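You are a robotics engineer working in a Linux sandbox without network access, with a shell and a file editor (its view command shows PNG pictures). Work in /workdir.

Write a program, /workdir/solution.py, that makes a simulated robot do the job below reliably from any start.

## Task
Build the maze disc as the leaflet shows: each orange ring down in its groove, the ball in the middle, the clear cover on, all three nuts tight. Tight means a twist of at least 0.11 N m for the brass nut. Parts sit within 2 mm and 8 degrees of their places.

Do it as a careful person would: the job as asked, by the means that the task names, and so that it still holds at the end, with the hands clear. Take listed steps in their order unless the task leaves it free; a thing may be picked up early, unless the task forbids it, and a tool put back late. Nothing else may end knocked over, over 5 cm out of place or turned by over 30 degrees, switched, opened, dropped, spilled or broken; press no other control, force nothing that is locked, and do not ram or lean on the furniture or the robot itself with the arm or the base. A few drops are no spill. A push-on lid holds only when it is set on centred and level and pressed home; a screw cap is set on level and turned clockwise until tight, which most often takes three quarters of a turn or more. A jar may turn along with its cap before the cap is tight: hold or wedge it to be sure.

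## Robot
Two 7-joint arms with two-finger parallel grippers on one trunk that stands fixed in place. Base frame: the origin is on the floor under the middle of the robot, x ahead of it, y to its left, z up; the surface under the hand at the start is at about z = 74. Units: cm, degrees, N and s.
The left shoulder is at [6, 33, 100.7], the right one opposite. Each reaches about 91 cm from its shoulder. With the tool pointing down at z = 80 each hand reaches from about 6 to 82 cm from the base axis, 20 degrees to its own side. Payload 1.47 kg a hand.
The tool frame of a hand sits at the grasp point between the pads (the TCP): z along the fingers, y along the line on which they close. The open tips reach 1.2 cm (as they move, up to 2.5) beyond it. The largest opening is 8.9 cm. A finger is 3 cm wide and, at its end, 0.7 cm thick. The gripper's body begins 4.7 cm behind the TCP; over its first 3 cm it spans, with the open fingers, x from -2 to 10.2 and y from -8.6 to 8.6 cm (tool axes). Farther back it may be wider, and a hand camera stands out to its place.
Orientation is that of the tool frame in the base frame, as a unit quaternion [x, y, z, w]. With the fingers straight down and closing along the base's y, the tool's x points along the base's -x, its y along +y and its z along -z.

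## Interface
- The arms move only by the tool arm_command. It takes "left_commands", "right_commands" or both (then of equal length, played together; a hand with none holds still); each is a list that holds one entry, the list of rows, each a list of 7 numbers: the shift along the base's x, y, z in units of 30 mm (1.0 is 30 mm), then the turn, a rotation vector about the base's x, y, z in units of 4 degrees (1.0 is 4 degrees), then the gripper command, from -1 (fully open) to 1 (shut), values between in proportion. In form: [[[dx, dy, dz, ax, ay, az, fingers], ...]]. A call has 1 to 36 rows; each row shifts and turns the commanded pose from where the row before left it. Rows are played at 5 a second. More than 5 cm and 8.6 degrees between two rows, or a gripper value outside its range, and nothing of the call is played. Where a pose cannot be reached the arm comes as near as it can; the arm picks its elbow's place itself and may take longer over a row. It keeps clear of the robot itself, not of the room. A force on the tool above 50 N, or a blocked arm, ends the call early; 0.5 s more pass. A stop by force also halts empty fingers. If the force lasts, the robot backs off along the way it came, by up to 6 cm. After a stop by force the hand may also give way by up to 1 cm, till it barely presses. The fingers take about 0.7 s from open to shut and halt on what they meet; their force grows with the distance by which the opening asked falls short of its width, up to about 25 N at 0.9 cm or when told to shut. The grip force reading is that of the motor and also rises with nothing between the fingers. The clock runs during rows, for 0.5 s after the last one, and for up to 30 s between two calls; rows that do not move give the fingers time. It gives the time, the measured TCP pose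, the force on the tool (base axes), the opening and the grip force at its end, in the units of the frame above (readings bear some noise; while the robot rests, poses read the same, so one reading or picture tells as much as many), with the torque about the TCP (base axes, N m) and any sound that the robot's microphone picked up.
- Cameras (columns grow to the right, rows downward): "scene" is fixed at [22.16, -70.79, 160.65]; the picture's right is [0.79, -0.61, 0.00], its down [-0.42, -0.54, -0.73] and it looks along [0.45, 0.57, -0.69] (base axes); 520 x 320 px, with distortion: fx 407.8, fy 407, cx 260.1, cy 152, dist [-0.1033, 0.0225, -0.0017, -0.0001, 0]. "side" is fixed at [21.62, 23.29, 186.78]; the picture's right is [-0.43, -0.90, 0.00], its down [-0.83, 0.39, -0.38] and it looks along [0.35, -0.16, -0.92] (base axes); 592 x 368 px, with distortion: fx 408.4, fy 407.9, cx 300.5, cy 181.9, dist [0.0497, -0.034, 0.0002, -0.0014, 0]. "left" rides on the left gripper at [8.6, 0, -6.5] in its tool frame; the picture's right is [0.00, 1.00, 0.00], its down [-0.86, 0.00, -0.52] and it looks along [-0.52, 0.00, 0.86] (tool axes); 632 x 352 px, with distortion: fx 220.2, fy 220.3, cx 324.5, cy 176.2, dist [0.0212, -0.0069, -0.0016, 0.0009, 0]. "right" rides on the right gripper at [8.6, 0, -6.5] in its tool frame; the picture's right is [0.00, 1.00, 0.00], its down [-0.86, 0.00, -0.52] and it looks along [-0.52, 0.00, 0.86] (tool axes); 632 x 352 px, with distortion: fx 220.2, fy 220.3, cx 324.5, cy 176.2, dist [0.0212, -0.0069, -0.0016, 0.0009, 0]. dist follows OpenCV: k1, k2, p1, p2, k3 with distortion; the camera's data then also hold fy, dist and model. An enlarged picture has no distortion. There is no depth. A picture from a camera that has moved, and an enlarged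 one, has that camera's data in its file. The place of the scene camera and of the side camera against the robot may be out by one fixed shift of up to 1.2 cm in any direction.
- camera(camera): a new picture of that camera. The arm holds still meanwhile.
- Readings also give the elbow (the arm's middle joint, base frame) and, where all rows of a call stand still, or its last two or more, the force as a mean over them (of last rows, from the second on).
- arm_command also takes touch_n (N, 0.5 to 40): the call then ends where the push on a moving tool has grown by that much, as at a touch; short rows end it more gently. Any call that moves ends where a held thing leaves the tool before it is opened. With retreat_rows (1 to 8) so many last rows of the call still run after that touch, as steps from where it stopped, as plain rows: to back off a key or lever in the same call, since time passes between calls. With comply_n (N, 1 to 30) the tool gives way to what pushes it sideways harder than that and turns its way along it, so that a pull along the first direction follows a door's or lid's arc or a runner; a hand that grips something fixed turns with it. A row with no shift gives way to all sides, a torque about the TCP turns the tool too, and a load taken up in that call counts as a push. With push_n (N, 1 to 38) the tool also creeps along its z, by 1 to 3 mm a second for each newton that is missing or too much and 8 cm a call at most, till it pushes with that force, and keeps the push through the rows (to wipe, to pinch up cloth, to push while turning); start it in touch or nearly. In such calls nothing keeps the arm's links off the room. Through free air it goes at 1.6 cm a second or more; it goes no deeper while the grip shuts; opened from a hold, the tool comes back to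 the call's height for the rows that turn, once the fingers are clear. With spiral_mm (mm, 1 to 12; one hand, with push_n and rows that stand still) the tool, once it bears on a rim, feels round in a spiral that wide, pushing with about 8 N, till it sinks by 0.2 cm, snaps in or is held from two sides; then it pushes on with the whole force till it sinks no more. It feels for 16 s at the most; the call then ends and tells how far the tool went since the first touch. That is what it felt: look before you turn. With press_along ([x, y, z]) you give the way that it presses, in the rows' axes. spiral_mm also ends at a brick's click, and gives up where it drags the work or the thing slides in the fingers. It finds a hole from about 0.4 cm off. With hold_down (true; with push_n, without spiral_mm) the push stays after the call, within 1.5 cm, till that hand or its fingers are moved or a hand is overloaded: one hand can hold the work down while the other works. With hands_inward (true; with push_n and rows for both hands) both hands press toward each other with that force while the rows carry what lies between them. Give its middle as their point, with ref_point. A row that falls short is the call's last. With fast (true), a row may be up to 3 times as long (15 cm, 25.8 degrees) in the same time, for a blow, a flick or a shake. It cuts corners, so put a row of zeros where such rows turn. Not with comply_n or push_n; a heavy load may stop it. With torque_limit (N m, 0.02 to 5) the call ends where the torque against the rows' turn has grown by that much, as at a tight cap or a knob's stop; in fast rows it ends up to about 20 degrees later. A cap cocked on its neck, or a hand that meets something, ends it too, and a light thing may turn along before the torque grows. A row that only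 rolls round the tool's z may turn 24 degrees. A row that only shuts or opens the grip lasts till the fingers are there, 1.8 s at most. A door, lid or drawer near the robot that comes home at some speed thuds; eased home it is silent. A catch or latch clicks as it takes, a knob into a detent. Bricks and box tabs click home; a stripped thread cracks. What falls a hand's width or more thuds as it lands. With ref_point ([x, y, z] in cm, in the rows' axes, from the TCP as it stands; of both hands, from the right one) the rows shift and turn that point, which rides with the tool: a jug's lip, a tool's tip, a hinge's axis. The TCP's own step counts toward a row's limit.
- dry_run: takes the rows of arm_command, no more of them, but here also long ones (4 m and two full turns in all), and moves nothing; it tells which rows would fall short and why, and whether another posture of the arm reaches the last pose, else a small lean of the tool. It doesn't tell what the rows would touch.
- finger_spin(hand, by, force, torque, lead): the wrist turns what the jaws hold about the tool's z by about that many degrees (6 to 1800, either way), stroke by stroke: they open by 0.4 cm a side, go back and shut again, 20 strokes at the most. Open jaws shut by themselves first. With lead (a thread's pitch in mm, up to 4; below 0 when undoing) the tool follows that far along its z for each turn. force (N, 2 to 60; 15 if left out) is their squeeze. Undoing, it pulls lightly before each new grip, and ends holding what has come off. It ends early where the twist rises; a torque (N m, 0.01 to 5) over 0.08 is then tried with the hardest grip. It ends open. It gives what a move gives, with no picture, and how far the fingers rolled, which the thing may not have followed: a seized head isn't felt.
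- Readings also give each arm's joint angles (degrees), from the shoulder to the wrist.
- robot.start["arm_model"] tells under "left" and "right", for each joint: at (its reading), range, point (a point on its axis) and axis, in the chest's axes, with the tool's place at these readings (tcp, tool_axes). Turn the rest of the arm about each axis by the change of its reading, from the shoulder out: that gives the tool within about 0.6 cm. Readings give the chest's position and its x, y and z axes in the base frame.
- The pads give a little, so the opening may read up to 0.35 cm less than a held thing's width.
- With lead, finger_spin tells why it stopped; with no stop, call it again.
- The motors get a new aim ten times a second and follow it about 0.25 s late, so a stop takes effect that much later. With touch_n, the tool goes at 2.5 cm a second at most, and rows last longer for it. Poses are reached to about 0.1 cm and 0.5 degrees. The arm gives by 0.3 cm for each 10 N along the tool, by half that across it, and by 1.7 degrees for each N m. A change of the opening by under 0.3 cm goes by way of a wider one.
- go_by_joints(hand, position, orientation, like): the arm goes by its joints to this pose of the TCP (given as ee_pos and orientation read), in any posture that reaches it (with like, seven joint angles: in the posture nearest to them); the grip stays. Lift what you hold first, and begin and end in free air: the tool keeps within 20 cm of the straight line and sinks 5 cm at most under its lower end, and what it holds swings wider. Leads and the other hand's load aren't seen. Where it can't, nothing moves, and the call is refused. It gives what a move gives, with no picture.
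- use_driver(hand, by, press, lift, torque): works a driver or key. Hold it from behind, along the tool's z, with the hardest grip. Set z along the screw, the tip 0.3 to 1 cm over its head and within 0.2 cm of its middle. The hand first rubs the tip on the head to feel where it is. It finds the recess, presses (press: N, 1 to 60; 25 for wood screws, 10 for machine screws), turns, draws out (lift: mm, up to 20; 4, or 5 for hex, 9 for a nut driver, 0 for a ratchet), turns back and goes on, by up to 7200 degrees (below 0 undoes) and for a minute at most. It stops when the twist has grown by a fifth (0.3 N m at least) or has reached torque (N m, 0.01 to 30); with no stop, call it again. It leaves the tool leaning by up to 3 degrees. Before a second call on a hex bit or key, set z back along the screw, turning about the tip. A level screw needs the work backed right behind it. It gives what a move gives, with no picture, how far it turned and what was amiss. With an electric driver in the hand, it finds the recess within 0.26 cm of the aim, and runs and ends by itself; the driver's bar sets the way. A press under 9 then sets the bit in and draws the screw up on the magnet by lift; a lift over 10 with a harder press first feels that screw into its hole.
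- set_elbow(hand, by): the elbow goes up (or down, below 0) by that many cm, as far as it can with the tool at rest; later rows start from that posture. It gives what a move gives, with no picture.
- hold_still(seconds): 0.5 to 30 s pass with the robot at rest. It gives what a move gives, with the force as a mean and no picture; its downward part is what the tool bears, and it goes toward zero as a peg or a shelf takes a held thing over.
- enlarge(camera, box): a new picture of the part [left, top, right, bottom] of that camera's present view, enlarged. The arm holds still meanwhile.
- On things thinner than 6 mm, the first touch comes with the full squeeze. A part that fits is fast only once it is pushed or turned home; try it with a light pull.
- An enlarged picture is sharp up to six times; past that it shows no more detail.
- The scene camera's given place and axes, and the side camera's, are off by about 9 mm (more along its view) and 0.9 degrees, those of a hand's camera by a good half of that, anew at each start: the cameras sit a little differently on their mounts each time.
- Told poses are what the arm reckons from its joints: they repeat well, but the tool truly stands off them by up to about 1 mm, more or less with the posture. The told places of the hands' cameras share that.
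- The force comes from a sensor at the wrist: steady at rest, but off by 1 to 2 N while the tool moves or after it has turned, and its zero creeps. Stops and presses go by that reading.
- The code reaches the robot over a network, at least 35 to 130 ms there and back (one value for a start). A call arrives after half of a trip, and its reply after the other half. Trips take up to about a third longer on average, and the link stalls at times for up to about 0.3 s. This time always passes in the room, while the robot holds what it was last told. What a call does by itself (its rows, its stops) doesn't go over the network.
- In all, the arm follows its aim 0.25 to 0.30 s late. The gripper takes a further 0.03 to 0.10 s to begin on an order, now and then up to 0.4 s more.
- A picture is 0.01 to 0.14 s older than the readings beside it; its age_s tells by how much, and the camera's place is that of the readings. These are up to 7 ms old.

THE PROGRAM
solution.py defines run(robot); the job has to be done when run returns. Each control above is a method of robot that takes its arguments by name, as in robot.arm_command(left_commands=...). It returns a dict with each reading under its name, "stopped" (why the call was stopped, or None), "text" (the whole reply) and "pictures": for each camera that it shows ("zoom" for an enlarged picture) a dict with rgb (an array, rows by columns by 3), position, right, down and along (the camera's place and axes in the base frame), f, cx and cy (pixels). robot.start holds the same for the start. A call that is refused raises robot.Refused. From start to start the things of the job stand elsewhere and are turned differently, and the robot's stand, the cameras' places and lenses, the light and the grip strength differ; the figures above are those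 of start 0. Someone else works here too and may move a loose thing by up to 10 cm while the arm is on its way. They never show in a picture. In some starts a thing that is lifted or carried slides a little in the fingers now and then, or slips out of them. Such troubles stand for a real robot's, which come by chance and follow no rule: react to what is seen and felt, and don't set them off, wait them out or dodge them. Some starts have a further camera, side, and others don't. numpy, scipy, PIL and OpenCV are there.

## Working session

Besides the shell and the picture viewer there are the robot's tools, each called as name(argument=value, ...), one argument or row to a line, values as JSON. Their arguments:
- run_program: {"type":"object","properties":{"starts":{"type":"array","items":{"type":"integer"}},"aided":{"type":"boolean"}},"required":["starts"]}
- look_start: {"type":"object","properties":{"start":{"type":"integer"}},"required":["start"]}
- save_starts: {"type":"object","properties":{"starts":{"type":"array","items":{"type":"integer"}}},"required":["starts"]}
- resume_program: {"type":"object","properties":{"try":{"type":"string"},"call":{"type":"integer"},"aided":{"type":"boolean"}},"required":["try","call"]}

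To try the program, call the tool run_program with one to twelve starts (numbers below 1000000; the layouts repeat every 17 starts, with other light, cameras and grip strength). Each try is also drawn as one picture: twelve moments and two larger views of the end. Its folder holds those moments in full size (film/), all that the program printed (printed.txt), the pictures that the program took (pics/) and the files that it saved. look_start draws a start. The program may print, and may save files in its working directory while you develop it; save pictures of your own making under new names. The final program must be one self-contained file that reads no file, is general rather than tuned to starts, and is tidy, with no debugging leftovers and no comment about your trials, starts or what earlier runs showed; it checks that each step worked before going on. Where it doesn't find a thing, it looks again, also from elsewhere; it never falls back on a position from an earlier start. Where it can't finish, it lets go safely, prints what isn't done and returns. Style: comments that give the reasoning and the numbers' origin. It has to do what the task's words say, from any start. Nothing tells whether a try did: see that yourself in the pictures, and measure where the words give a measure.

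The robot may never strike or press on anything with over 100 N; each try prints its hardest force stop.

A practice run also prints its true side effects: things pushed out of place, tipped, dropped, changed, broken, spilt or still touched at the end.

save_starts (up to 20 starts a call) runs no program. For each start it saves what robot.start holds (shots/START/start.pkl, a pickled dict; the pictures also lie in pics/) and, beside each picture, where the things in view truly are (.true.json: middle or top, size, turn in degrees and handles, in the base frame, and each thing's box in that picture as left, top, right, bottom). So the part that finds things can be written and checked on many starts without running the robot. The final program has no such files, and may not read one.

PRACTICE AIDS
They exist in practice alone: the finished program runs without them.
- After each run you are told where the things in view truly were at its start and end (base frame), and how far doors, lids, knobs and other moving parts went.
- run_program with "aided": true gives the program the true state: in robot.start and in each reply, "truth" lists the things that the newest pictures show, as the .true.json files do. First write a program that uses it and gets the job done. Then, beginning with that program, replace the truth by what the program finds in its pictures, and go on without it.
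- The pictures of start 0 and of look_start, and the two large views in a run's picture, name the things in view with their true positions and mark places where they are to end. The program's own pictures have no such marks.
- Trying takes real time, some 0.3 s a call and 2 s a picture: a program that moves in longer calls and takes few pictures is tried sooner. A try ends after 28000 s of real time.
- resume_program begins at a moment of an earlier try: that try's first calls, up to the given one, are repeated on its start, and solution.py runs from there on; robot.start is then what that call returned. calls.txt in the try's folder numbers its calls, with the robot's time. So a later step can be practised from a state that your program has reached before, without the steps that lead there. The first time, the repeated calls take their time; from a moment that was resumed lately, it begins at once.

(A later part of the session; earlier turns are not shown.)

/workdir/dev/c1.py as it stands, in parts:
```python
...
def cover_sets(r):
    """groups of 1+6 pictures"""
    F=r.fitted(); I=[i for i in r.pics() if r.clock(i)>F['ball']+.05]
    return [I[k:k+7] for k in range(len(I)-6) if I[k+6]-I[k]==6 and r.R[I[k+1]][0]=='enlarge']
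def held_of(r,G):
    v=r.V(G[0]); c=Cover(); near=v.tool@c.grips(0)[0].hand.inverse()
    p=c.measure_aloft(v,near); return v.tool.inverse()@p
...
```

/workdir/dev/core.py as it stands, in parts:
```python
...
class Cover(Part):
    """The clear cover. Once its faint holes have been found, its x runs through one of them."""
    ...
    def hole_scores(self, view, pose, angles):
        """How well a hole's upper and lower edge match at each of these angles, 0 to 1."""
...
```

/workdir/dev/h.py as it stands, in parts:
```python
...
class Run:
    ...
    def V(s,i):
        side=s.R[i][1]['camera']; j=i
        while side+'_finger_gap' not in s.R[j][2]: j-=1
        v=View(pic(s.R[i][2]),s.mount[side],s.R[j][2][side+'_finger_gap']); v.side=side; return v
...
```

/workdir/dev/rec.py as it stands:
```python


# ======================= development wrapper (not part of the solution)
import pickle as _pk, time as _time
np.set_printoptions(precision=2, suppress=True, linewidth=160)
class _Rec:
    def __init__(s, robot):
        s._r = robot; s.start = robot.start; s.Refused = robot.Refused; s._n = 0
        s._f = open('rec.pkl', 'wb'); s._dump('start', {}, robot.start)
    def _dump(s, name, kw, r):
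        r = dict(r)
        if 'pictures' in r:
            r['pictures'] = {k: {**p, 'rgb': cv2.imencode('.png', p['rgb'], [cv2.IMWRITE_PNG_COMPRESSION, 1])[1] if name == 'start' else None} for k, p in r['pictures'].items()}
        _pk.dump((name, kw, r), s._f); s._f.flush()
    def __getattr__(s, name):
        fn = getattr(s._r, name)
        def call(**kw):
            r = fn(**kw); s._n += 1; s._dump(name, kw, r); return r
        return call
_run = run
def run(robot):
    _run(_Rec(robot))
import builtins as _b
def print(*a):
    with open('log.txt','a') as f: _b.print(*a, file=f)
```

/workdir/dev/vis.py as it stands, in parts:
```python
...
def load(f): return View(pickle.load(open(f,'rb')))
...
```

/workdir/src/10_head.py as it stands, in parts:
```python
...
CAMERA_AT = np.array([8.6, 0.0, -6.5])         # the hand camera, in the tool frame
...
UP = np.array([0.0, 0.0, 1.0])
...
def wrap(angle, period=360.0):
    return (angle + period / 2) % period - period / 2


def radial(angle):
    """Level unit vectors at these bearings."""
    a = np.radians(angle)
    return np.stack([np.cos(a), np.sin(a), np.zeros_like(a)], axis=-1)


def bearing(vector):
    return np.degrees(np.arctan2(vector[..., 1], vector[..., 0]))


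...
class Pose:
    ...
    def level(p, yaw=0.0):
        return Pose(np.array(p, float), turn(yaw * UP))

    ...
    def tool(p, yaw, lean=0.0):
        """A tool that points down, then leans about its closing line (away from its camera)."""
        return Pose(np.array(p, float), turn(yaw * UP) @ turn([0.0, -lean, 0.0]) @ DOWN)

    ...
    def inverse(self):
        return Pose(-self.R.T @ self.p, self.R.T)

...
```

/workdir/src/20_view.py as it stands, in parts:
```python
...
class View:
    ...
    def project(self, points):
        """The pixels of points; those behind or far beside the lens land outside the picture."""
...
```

```bash
cd /workdir && grep -v "settle\|share\|identify" runs/015_start79/log.txt | sed -n '/FITTED ball/,/FITTED cover/p' | grep -v "look"| sed 's/np.float64//g; s/array//g; s/; the comm.*//' | cut -c1-115; grep holes runs/015_start76/log.txt | awk '{printf "%.1f ",$2}'; python3 - <<'EOF'
import json
for t in json.load(open('/workdir/shots/0/pics/000_scene.true.json'))['things']:
    if t['name'] in('clear cover','brass nut','maze dish'): print(t)
EOF
cd dev; cat > c4.py <<'EOF'
from c1 import *
rows=[]
for run,k,guess in (('015_start76',0,None),('015_start76',5,None),('015_start77',0,None),('015_start79',0,None)):
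    r=Run(run); G=cover_sets(r)[k]; held=held_of(r,G); c=Cover()
    lens=bearing(held.inverse()(CAMERA_AT)); tot=np.zeros(1200); per=[]
    for i,first in zip(G[1:],round(lens)+np.array([30,70,110,-70,-110,-150])):
        v=r.V(i); a=first+np.arange(0,40,.1); s=c.hole_scores(v,v.tool@held,a); per.append((v,a,s)); tot[np.round(a*10).astype(int)%1200]+=np.maximum(s-.15,0)
    best=tot.argmax()/10; row=[]
    for v,a,s in per:
        k=np.where(abs(wrap(a-best,120))<.05)[0]
        if len(k):
            P=(v.tool@held)@Pose.level(9.5*radial(a[k[0]])); uv=v.project(P.p); print(run,round(a[k[0]]-lens),s[k[0]].round(2))
            im=cv2.resize(cv2.getRectSubPix(v.rgb[...,::-1].copy(),(200,160),tuple(map(float,uv))),None,fx=2,fy=2).clip(0,255).astype(np.uint8)
            for z in (0,.4):
                for q in (v.project(P(.32*radial(np.arange(0,360,30.))+z*UP))-uv)*2+[199.5,159.5]: cv2.circle(im,tuple(int(round(x)) for x in q),1,(255,0,0),-1)
            row.append(im)
    rows.append(np.hstack(row[:2]))
cv2.imwrite('o.png',np.vstack([np.hstack(rows[:2]),np.hstack(rows[2:])]))
EOF
python3 c4.py
```

```text
FITTED ball t=592.0
  take cover left at [50.8  32.3  78.12] lean 0 winding 166 slack 29.7 t=594.1
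      cover 0.5984098 0.9556451612903226 [51.13 32.18 74.89] 5.2031618704969596
    grip False 2.21 2.2 27.8 [ 0.02 -0.64  0.63]
      holes 74.2 0.6170849168387383 0.15362953269617227
    gauge [-0.2   0.06  0.57] [ 0.26  0.55 73.85]
    confirm 0.9827586206896551 0.1309248527439828
    touch [ 0.18 -0.16  2.33  0.06  0.   -0.02] [-0.1, 0.1, -1.1]
    circle 0.1 None [ 0.48 -0.56  2.23 -0.18 -0.24 -0.35] [-0.9, 0.5, 4.3]
    circle 0.2 None [ 0.28 -0.36  1.93 -0.1  -0.16 -0.35] [0.9, -0.6, 2.1]
    circle 0.30000000000000004 None [-0.52 -0.06  1.23 -0.1   0.   -0.19] [0.1, -0.6, 0.7]
Trying again: the cover does not drop over the studs.
  put down cover [51.13 32.18 74.89] 0
  take cover left at [50.86 32.3  78.06] lean 0 winding 166 slack 29.6 t=645.4
      cover 0.5996413 0.9552845528455285 [51.23 32.24 74.9 ] 5.240511122838939
    grip False 2.16 2.2 27.6 [ 0.3   0.72 -0.26]
      holes 117.5 0.45565017699443133 0.16870826965395302
    gauge [-0.44  0.13 -0.56] [  0.06   0.28 117.59]
    confirm 0.9942857142857143 0.12493181038380138
    touch [ 0.05 -0.42 -0.4   0.01 -0.23  0.  ] [-0.1, 0.4, 0.2]
    circle 0.1 None [ 0.25 -0.42 -0.5  -0.09 -0.1  -0.23] [0.0, 0.4, 3.3]
    eased [-0.05 -0.32 -0.2  -0.09 -0.1  -0.23] [0.0, -0.1, -1.6]
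    cover check [ 0.95 -0.72 -0.1   0.19  0.34 -0.  ] 0.7253218884120172
PROBE cover 688.0
FITTED cover t=688.0
110.8 110.9 110.5 110.9 111.0 111.1 111.0 110.8 111.0 110.9 111.0 110.9 111.0 111.1 {'name': 'clear cover', 'centre': [50.4, 28.2, 76.1], 'size': [20.3, 20.3, 1.9], 'yaw': -4.0, 'tilt': 0, 'foot_top_z': [75.2, 77.1], 'box': [113, 136, 165, 161]}
{'name': 'brass nut', 'centre': [76.6, 27.7, 74.7], 'size': [2.0, 2.0, 1.5], 'yaw': 146.0, 'tilt': 0, 'foot_top_z': [74.0, 75.5], 'box': [209, 106, 216, 112]}
{'name': 'brass nut', 'centre': [66.0, 14.9, 74.7], 'size': [2.0, 2.0, 1.5], 'yaw': 161.0, 'tilt': 0, 'foot_top_z': [74.0, 75.5], 'box': [203, 138, 209, 145]}
{'name': 'brass nut', 'centre': [73.5, 9.0, 74.7], 'size': [2.0, 2.0, 1.5], 'yaw': 151.0, 'tilt': 0, 'foot_top_z': [74.0, 75.5], 'box': [233, 138, 239, 145]}
{'name': 'maze dish', 'centre': [60.5, 2.0, 76.4], 'size': [20.0, 20.0, 3.7], 'yaw': -90.0, 'tilt': 0, 'foot_top_z': [74.6, 78.3], 'box': [178, 144, 247, 199]}
015_start76 96 0.35
015_start76 -144 0.06
015_start76 96 0.33
015_start76 -144 0.07
015_start77 98 0.36
015_start77 -142 -0.05
015_start79 89 0.39
015_start79 -31 0.61
```

View /workdir/dev/o.png

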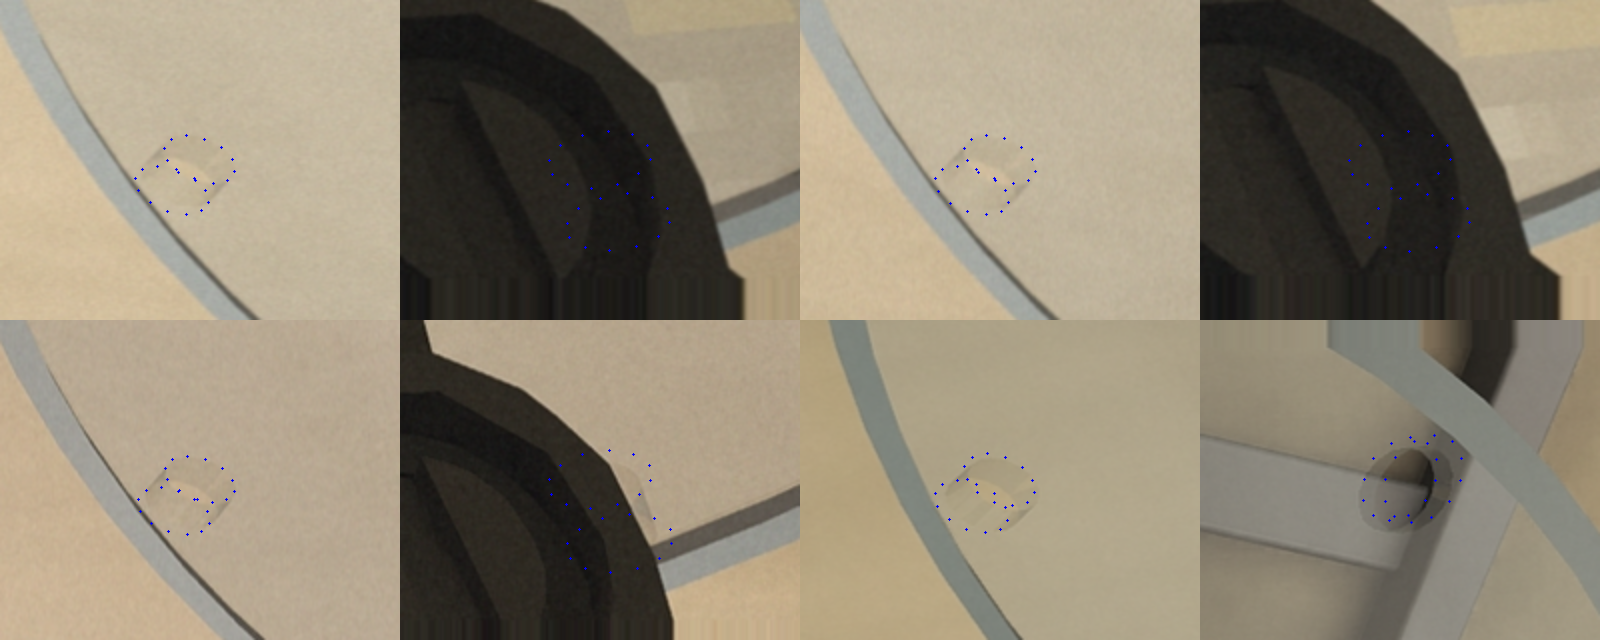

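```bash
cd /workdir && wc -l src/*.py && cat mk.sh && cat src/10_head.py src/20_view.py
```

```text
  161 src/10_head.py
  315 src/20_view.py
  267 src/30_shapes.py
  180 src/35_parts.py
  165 src/40_arm.py
   61 src/50_dish.py
  117 src/60_bench.py
  257 src/70_hands.py
  273 src/80_job.py
 1796 total
#!/bin/bash
# mk.sh        -> solution.py with debugging lines and recorder;  mk.sh final -> without
cat src/[1-8]*.py > dev/core.py
if [ "$1" = final ]; then grep -v '#D$' dev/core.py > solution.py
else cat dev/core.py $1 dev/rec.py > solution.py; fi
python3 -m pyflakes solution.py 2>/dev/null; python3 -m py_compile solution.py
"""Build the green maze disc: four rings, the ball, the cover and three nuts.

Units are cm, degrees and N, in the robot's base frame unless a name says otherwise.

The arm whose shoulder is nearer the dish builds. Either arm first moves a part that the
builder cannot take from straight above to a free place where it can. The rings have only
0.3 mm of play, so the hand cameras are calibrated on the dish, and each part is measured
in the fingers, in one picture with the dish, just before it goes in.
"""
import contextlib
import copy
import functools
import itertools
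from dataclasses import dataclass

import cv2
import numpy as np
from scipy import ndimage
from scipy.optimize import least_squares
from scipy.spatial.transform import Rotation

# ---------------------------------------------------------------------------- the kit
# Sizes were measured in enlarged pictures of the parts. The dish's frame has its origin in
# the middle of its floor and its x toward the stud that the innermost bridge faces.
FLOOR_HEIGHT = 1.5        # of the dish's floor over the table
RIM_HEIGHT = 1.5          # of the rim over that floor
RIM_RADII = (9.0, 10.0)
FIXTURE_RADIUS = 11.4     # the grey plate that the dish is clamped to
GROOVE_DEPTH = 0.3
GROOVE_WIDTH = 0.465
STUD_RADIUS = 9.5         # of the circle that the three studs stand on
STUD_ANGLES = (0.0, 120.0, 240.0)
STUD_TOP = 2.8            # over the floor
STUD_TIP = 0.15           # the radius of its flat end, inside the chamfer
STUD_PITCH_MM = 0.8       # the studs are 5 mm thick: M5
RING_HEIGHT = 1.8
RING_WALL = 0.4
RING_SPACING = 1.9
FIN_LENGTH, FIN_WIDTH = 1.3, 0.3
BALL_RADIUS = 0.6
POCKET_DEPTH = 0.2        # of the flat place for the ball, under the floor
COVER_RADII, COVER_THICKNESS = (9.85, 10.14), 0.4       # the radii of its opaque edge
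HOLE_RADIUS = 0.32
KNOB_RADIUS, KNOB_TOP = 1.1, 1.9
NUT_RADIUS, NUT_HEIGHT = 1.0, 1.5
NUT_FACE, NUT_BORE = 0.92, 0.29                         # radii on its flat top

LEAFLET_RUN = 0.72        # a leaflet leans back by 19 cm over its height of 26.5

# -------------------------------------------------------------------------- the robot
TABLE_GUESS = 74.0        # from the robot's description; felt before it is relied on
DOWN = np.diag([-1.0, 1.0, -1.0])              # the tool pointing down at yaw 0
CAMERA_AT = np.array([8.6, 0.0, -6.5])         # the hand camera, in the tool frame
CAMERA_AXES = np.array([[0.0, -0.8562, -0.5166], [1.0, 0.0, 0.0], [0.0, -0.5166, 0.8562]])
CAMERA_SLANT = 31.1       # degrees between its view and the fingers
ARM_STRETCH = 64.9        # shoulder to wrist with a straight elbow, from arm_model
WRIST_BACK, WRIST_ASIDE = 24.7, 7.6            # the wrist's middle from the TCP, likewise
FULL_OPENING = 8.9
FINGER_END, FINGER_TAPER = 0.7, 0.41           # a fingertip's thickness, and its growth per cm
UP = np.array([0.0, 0.0, 1.0])


class Trouble(Exception):
    """An attempt at a step has failed; another may work."""


class Hopeless(Exception):
    """A step cannot be done."""


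# ----------------------------------------------------------------------------- geometry
def turn(vector):
    """The rotation matrix of a rotation vector in degrees."""
    return Rotation.from_rotvec(vector, degrees=True).as_matrix()


def turn_vector(matrix):
    return Rotation.from_matrix(matrix).as_rotvec(degrees=True)


def wrap(angle, period=360.0):
    return (angle + period / 2) % period - period / 2


def radial(angle):
    """Level unit vectors at these bearings."""
    a = np.radians(angle)
    return np.stack([np.cos(a), np.sin(a), np.zeros_like(a)], axis=-1)


def bearing(vector):
    return np.degrees(np.arctan2(vector[..., 1], vector[..., 0]))


def apart(a, b):
    """The level distance between points."""
    return np.linalg.norm(np.asarray(a)[..., :2] - np.asarray(b)[..., :2], axis=-1)


def swing(a, b):
    """The rotation vector of the shortest turn from direction a to direction b."""
    axis = np.cross(a, b)
    sine = np.linalg.norm(axis)
    return axis / max(sine, 1e-9) * np.degrees(np.arctan2(sine, np.dot(a, b)))


def upright(axes):
    """A tool's axes, swung so that it points straight down."""
    return turn(swing(axes[:, 2], -UP)) @ axes


@dataclass
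class Pose:
    p: np.ndarray
    R: np.ndarray

    @staticmethod
    def level(p, yaw=0.0):
        return Pose(np.array(p, float), turn(yaw * UP))

    @staticmethod
    def tool(p, yaw, lean=0.0):
        """A tool that points down, then leans about its closing line (away from its camera)."""
        return Pose(np.array(p, float), turn(yaw * UP) @ turn([0.0, -lean, 0.0]) @ DOWN)

    def __matmul__(self, other):
        return Pose(self.p + self.R @ other.p, self.R @ other.R)

    def __call__(self, points):
        return np.asarray(points, float) @ self.R.T + self.p

    def inverse(self):
        return Pose(-self.R.T @ self.p, self.R.T)

    def shifted(self, by):
        return Pose(self.p + by, self.R)

    def nudged(self, six):
        """Shifted by six[:3] and turned about its own origin by six[3:], in base axes."""
        return Pose(self.p + six[:3], turn(six[3:]) @ self.R)

    def error_to(self, other):
        """The six numbers that nudge this pose into the other."""
        return np.r_[other.p - self.p, turn_vector(other.R @ self.R.T)]

    def backed(self, distance):
        """A tool, drawn back along its fingers."""
        return self.shifted(-distance * self.R[:, 2])

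    def at_height(self, z):
        return self.shifted((z - self.p[2]) * UP)

    @property
    def yaw(self):
        return bearing(turn(swing(self.R[:, 2], UP)) @ self.R[:, 0])

    @property
    def tilt(self):
        return np.linalg.norm(swing(self.R[:, 2], UP))


def fingertip(opening):
    """How far the tips reach beyond the TCP: they swing on 5.5 cm links, 1.24 when fully open."""
    return np.sqrt(5.5 ** 2 - (opening / 2 - 0.9) ** 2) - 2.96


def finger_blocks(opening):
    """The fingers as boxes in the tool frame: thin ends, thicker backs, and their links."""
    tip, blocks = fingertip(opening), []
    for half_width, thickness, front, back in ((1.6, 0.75, 0.0, 1.6), (1.6, 1.3, 1.3, 6.0),
                                               (1.8, 3.6, 3.8, 8.0)):
        for side in (-1, 1):
            blocks.append([[x, side * (opening / 2 + y), tip - z] for x in (-half_width, half_width)
                           for y in (-0.05, thickness) for z in (front, back)])
    return np.array(blocks)


# ----------------------------------------------------------------------------- pictures
def remembered(method):
    """Keep what a method of a view computes from its pixels."""
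    def wrapper(view, *arguments):
        key = (method.__name__, *arguments)
        if key not in view.derived:
            view.derived[key] = method(view, *arguments)
        return view.derived[key]
    return wrapper


WOOD = np.array([185.0, 165.0, 132.0])      # red, green and blue of the table, cast aside


class View:
    """A picture with its camera's geometry.

    mount is how the camera truly sits against its told place: a shift and a rotation
    vector in its own axes. opening is that of the fingers in front of a hand camera.
    """

    def __init__(self, picture, mount=np.zeros(6), opening=None):
        self.rgb = picture["rgb"].astype(np.float32)
        self.height, self.width = self.rgb.shape[:2]
        u, _, vt = np.linalg.svd(np.array([picture[k] for k in ("right", "down", "along")]).T)
        self.told = Pose(np.array(picture["position"], float), u @ vt)
        self.focal = np.array([picture["f"], picture.get("fy", picture["f"])])
        # The given centre counts from the picture's corner, array indices from a pixel's middle.
        self.centre = np.array([picture["cx"], picture["cy"]]) - 0.5
        self.dist = np.array(picture.get("dist", np.zeros(5)), float)
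        self.opening, self.derived = opening, {}
        self.set_mount(mount)

    def set_mount(self, mount):
        self.pose = self.told @ Pose(mount[:3], turn(mount[3:]))
        self.hidden = None

    @property
    def tool(self):
        """The hand's pose, which the camera's data give more finely than the readings do."""
        return self.told @ Pose(CAMERA_AT, CAMERA_AXES).inverse()

    def hidden_mask(self):
        if self.hidden is None:
            self.hidden = np.zeros((self.height, self.width), np.uint8)
            for block in finger_blocks(self.opening) if self.opening is not None else ():
                corners = np.round(self.project(self.tool(block))).astype(np.int32)
                cv2.fillConvexPoly(self.hidden, cv2.convexHull(corners), 1)
            self.hidden = cv2.dilate(self.hidden, np.ones((7, 7)))
        return self.hidden

    def hides(self, points):
        return self.sample(self.hidden_mask(), points, 0.0) > 0

    def without(self, rings):
        """This view, with these (ring, pose) pairs and 1.5 mm around them hidden like the fingers."""
        view = copy.copy(self)
        view.hidden = self.hidden_mask()
        for ring, pose in rings:
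            width = int(0.3 * self.scale(pose.p) + 3) | 1
            view.hidden = view.hidden | cv2.dilate(ring.faces(self, pose), np.ones((width, width)))
        return view

    def project(self, points):
        """The pixels of points; those behind or far beside the lens land outside the picture."""
        q = (np.asarray(points, float) - self.pose.p) @ self.pose.R
        depth = np.maximum(q[..., 2], 1e-3)
        x, y = np.clip(q[..., 0] / depth, -2, 2), np.clip(q[..., 1] / depth, -2, 2)
        k1, k2, p1, p2, k3 = self.dist
        r = x * x + y * y
        gain = 1 + r * (k1 + r * (k2 + r * k3))
        bent = np.stack([x * gain + 2 * p1 * x * y + p2 * (r + 2 * x * x),
                         y * gain + p1 * (r + 2 * y * y) + 2 * p2 * x * y], axis=-1)
        return bent * self.focal + self.centre

    def rays(self, pixels):
        """Unit directions through these pixels."""
        lens = np.array([[self.focal[0], 0, self.centre[0]], [0, self.focal[1], self.centre[1]],
                         [0, 0, 1]])
        flat = cv2.undistortPoints(np.array(pixels, float).reshape(-1, 1, 2), lens, self.dist)
        rays = np.c_[flat.reshape(-1, 2), np.ones(len(flat))] @ self.pose.R.T
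        return rays / np.linalg.norm(rays, axis=1, keepdims=True)

    def on_plane(self, pixels, z):
        rays = self.rays(pixels)
        return self.pose.p + rays * ((z - self.pose.p[2]) / rays[:, 2:])

    def scale(self, point):
        """Pixels per cm at that point."""
        return self.focal[0] / max((point - self.pose.p) @ self.pose.R[:, 2], 1.0)

    def facing(self, point):
        """A frame at that point whose z runs to the lens."""
        return Pose(point, turn(swing(UP, (self.pose.p - point) / np.linalg.norm(self.pose.p - point))))

    def shows(self, points, border=0):
        uv = self.project(points)
        return ((uv >= border) & (uv <= [self.width - 1 - border, self.height - 1 - border])).all(-1)

    def sample(self, image, points, outside=np.nan):
        """What image (of this view's size) holds where these points appear."""
        return pick(image, self.project(points), outside)

    @remembered
    def tint(self, first, second):
        """How much one colour channel outweighs another, against the same on the table.

        Ratios are alike in light and shade, and the table takes out the camera's colour cast.
        Where a picture has too little of it, wood's usual colour stands in.
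        """
        def ratio(colours):
            a, b = colours[..., first], colours[..., second]
            return (a - b) / (a + b + 20)

        red, green, blue = np.moveaxis(cv2.blur(self.rgb, (3, 3)), -1, 0)
        wood = (green > 70) & (green < 1.08 * red) & (green > 0.7 * red) & (blue > 0.42 * red) & (blue < 0.95 * green)
        return ratio(self.rgb) - np.median(ratio(self.rgb[wood] if wood.mean() > 0.15 else WOOD))

    @remembered
    def orange(self):
        """0 to 1. An overexposed top face is tinted only 0.08 more than the table, a side 0.3."""
        return np.clip((self.tint(0, 1) - 0.03) / 0.07, 0, 1)

    @remembered
    def greenness(self):
        return self.rgb[..., 1] - (self.rgb[..., 0] + self.rgb[..., 2]) / 2

    @remembered
    def dish_light(self):
        """High on the dish's lit faces, also where they glare; low in the grooves and beside it."""
        return self.rgb[..., 1] - 0.3 * (self.rgb[..., 0] + self.rgb[..., 2])

    @remembered
    def brightness(self):
        return self.rgb.mean(axis=2)

    @remembered
    def roughness(self):
        """The relative change of colour from pixel to pixel, less that of the grain."""
        slope = np.sqrt(sum((ndimage.gaussian_filter(np.log(self.rgb + 20), (0.8, 0.8, 0), order=order) ** 2).sum(axis=2)
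                            for order in ((1, 0, 0), (0, 1, 0))))
        return np.maximum(slope - 3 * np.percentile(slope, 25), 0)

    @remembered
    def bare(self):
        """1 where the table shows, lit or shaded: wood's own tints stay within 0.04."""
        like_wood = (abs(cv2.blur(self.tint(0, 1), (3, 3))) < 0.04) & (abs(cv2.blur(self.tint(1, 2), (3, 3))) < 0.06)
        return (like_wood & (self.roughness() < 0.03)).astype(np.float32)


def pick(image, pixels, outside=np.nan):
    """Interpolated values of an image at pixels (an array with at least two leading axes, or one)."""
    grid = np.asarray(pixels, np.float32)
    flat = grid.reshape(-1, grid.shape[-2], 2)
    values = cv2.remap(np.asarray(image, np.float32), flat, None, cv2.INTER_LINEAR,
                       borderMode=cv2.BORDER_CONSTANT, borderValue=(outside,) * 4)
    return values.reshape(grid.shape[:-1] + image.shape[2:])


def level_grid(centre, half, step, z):
    """Points of a level grid around centre; the array's axes run along x and y."""
    half_x, half_y = np.broadcast_to(half, 2)
    xs = centre[0] + step * np.arange(-round(half_x / step), round(half_x / step) + 1)
    ys = centre[1] + step * np.arange(-round(half_y / step), round(half_y / step) + 1)
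    return np.stack(np.broadcast_arrays(xs[:, None], ys[None, :], z), axis=-1)


def band(inner, outer, step, half=None):
    """A square kernel that averages over an annulus (a disc, with inner = 0)."""
    grid = level_grid((0, 0), half or outer + step, step, 0.0)
    radius = np.linalg.norm(grid, axis=-1)
    kernel = np.clip((outer - radius) / step + 0.5, 0, 1)
    if inner > 0:
        kernel *= np.clip((radius - inner) / step + 0.5, 0, 1)
    return kernel / kernel.sum()


def blur(image, kernel):
    return cv2.filter2D(np.asarray(image, np.float32), -1, kernel.astype(np.float32), borderType=cv2.BORDER_REPLICATE)


def peaks(score, least, spacing, most=6):
    """Indices of the highest local maxima, the best first."""
    top = (score >= least) & (score == ndimage.maximum_filter(score, int(spacing) | 1))
    found = []
    for index in sorted(map(tuple, np.argwhere(top)), key=lambda i: -score[i]):
        if all(np.hypot(index[0] - i, index[1] - j) > spacing / 2 for i, j in found):
            found.append(index)
            if len(found) == most:
                break
    return found


@dataclass
class Edges:
    """Model points, each paired with the line in a picture on which its edge was found."""
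    view: View
    points: np.ndarray
    pixels: np.ndarray
    normals: np.ndarray
    scale: float
    sought: int

    def misfit(self, pose):
        """How far each point lies from its edge, in cm at the part."""
        off = self.view.project(pose(self.points)) - self.pixels
        return (off * self.normals).sum(axis=1) / self.scale


def across(view, pose, points, tangents):
    """The pixels of model points, and unit normals of their edges in the picture."""
    uv = view.project(pose(points))
    along = view.project(pose(points + 0.01 * tangents)) - uv
    along /= np.maximum(np.linalg.norm(along, axis=1, keepdims=True), 1e-9)
    return uv, along[:, ::-1] * [1, -1]


def find_edges(view, image, pose, points, uv, normals, reach, least):
    """Look up to reach cm along each normal for the steepest rise of image, of least per pixel.

    In a colour image any change counts as a rise.
    """
    scale = view.scale(pose.p)
    inside = view.shows(pose(points), border=3) & ~view.hides(pose(points))
    points, uv, normals = points[inside], uv[inside], normals[inside]
    if not len(points):
        return Edges(view, points, uv, normals, scale, 0)
    span = np.ceil(max(reach * scale, 1.5)) + 2
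    steps = np.arange(-span, span + 0.1, 0.5)
    profile = pick(image, uv[:, None] + normals[:, None] * steps[:, None])
    slope = np.nan_to_num(2 * ndimage.gaussian_filter1d(profile, 1.6, axis=1, order=1, mode="nearest"))
    if slope.ndim == 3:
        slope = np.linalg.norm(slope, axis=2)
    best = slope[:, 3:-3].argmax(axis=1) + 3
    before, at, after = (slope[np.arange(len(best)), best + k] for k in (-1, 0, 1))
    good = (at > least) & (at >= before) & (at >= after)
    offset = steps[best] + 0.25 * (before - after) / np.minimum(before - 2 * at + after, -1e-6)
    found = uv + normals * offset[:, None]
    return Edges(view, points[good], found[good], normals[good], scale, len(points))


def circle_score(view, grid, step, radius, masked=True):
    """For each point of a flat grid, the share of a circle around it that lies on an edge.

    Only an edge's direction counts, and hardly its contrast, so that the faint outline of a
    mirroring ball weighs as much as the bright spots on it. Grain and clutter cancel out.
    """
    middle = grid[len(grid) // 2, grid.shape[1] // 2]
    pixels_a_step = step * view.scale(middle)
    patch = view.sample(cv2.GaussianBlur(view.rgb, (0, 0), max(pixels_a_step / 2, 0.3)), grid)
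    width = max(0.8 / pixels_a_step, 0.8)
    dx, dy = (np.nan_to_num(ndimage.gaussian_filter(patch, (width, width, 0), order=order))
              for order in ((1, 0, 0), (0, 1, 0)))
    power = (dx ** 2 + dy ** 2).sum(axis=2)
    weight = ~(view.hides(grid) & masked) / (power + 4 * np.percentile(power, 30) + 0.3)
    circle = band(radius - step, radius + step, step)
    twice = 2 * np.radians(bearing(level_grid((0, 0), len(circle) // 2, 1, 0.0)))
    return (blur(weight * (dx ** 2 - dy ** 2).sum(axis=2), circle * np.cos(twice))
            + blur(weight * (2 * dx * dy).sum(axis=2), circle * np.sin(twice)))


def best_of(score, grid, allowed=True):
    """The grid's point with the highest score, and that score."""
    index = np.unravel_index(np.where(allowed, score, -np.inf).argmax(), score.shape)
    return grid[index], score[index]


def fit_pose(edges_of, views, start, sigma, reaches):
    """Fit a shape's edges in these views, searching less far each round.

    sigma says how far the pose may stray from start: shifts along and turns about x, y, z.
    Returns the pose and the share of the edge points that lie on an edge in the pictures.
    """
    six, share = np.zeros(6), 0.0
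    for reach in reaches:
        sets = [edges_of(view, start.nudged(six), reach) for view in views]
        if sum(len(edges.points) for edges in sets) < 8:
            share = 0.0
            continue
        noise = max(reach / 6, 0.015)

        def residuals(x):
            pose = start.nudged(x)
            misfit = np.concatenate([edges.misfit(pose) for edges in sets]) / noise
            # Cauchy's loss on the edges alone, so that wrong matches cannot pull.
            return np.r_[np.sign(misfit) * np.sqrt(np.log1p(misfit ** 2)), x / sigma]

        six = least_squares(residuals, six, x_scale=np.minimum(sigma, 1.0), max_nfev=12).x
        pose = start.nudged(six)
        hits = sum((abs(e.misfit(pose)) < max(0.05, 0.8 / e.scale)).sum() for e in sets)
        share = hits / sum(edges.sought for edges in sets)
    return start.nudged(six), share


ON_TABLE = np.array([3.0, 3.0, 0.01, 0.02, 0.02, 30.0])     # sigma of a part that lies flat
FREE = np.array([1.0, 1.0, 0.5, 4.0, 4.0, 15.0])            # sigma of a part in any attitude
NO_YAW = np.array([1.0, 1.0, 1.0, 1.0, 1.0, 0.001])         # a factor on these, for round parts
```

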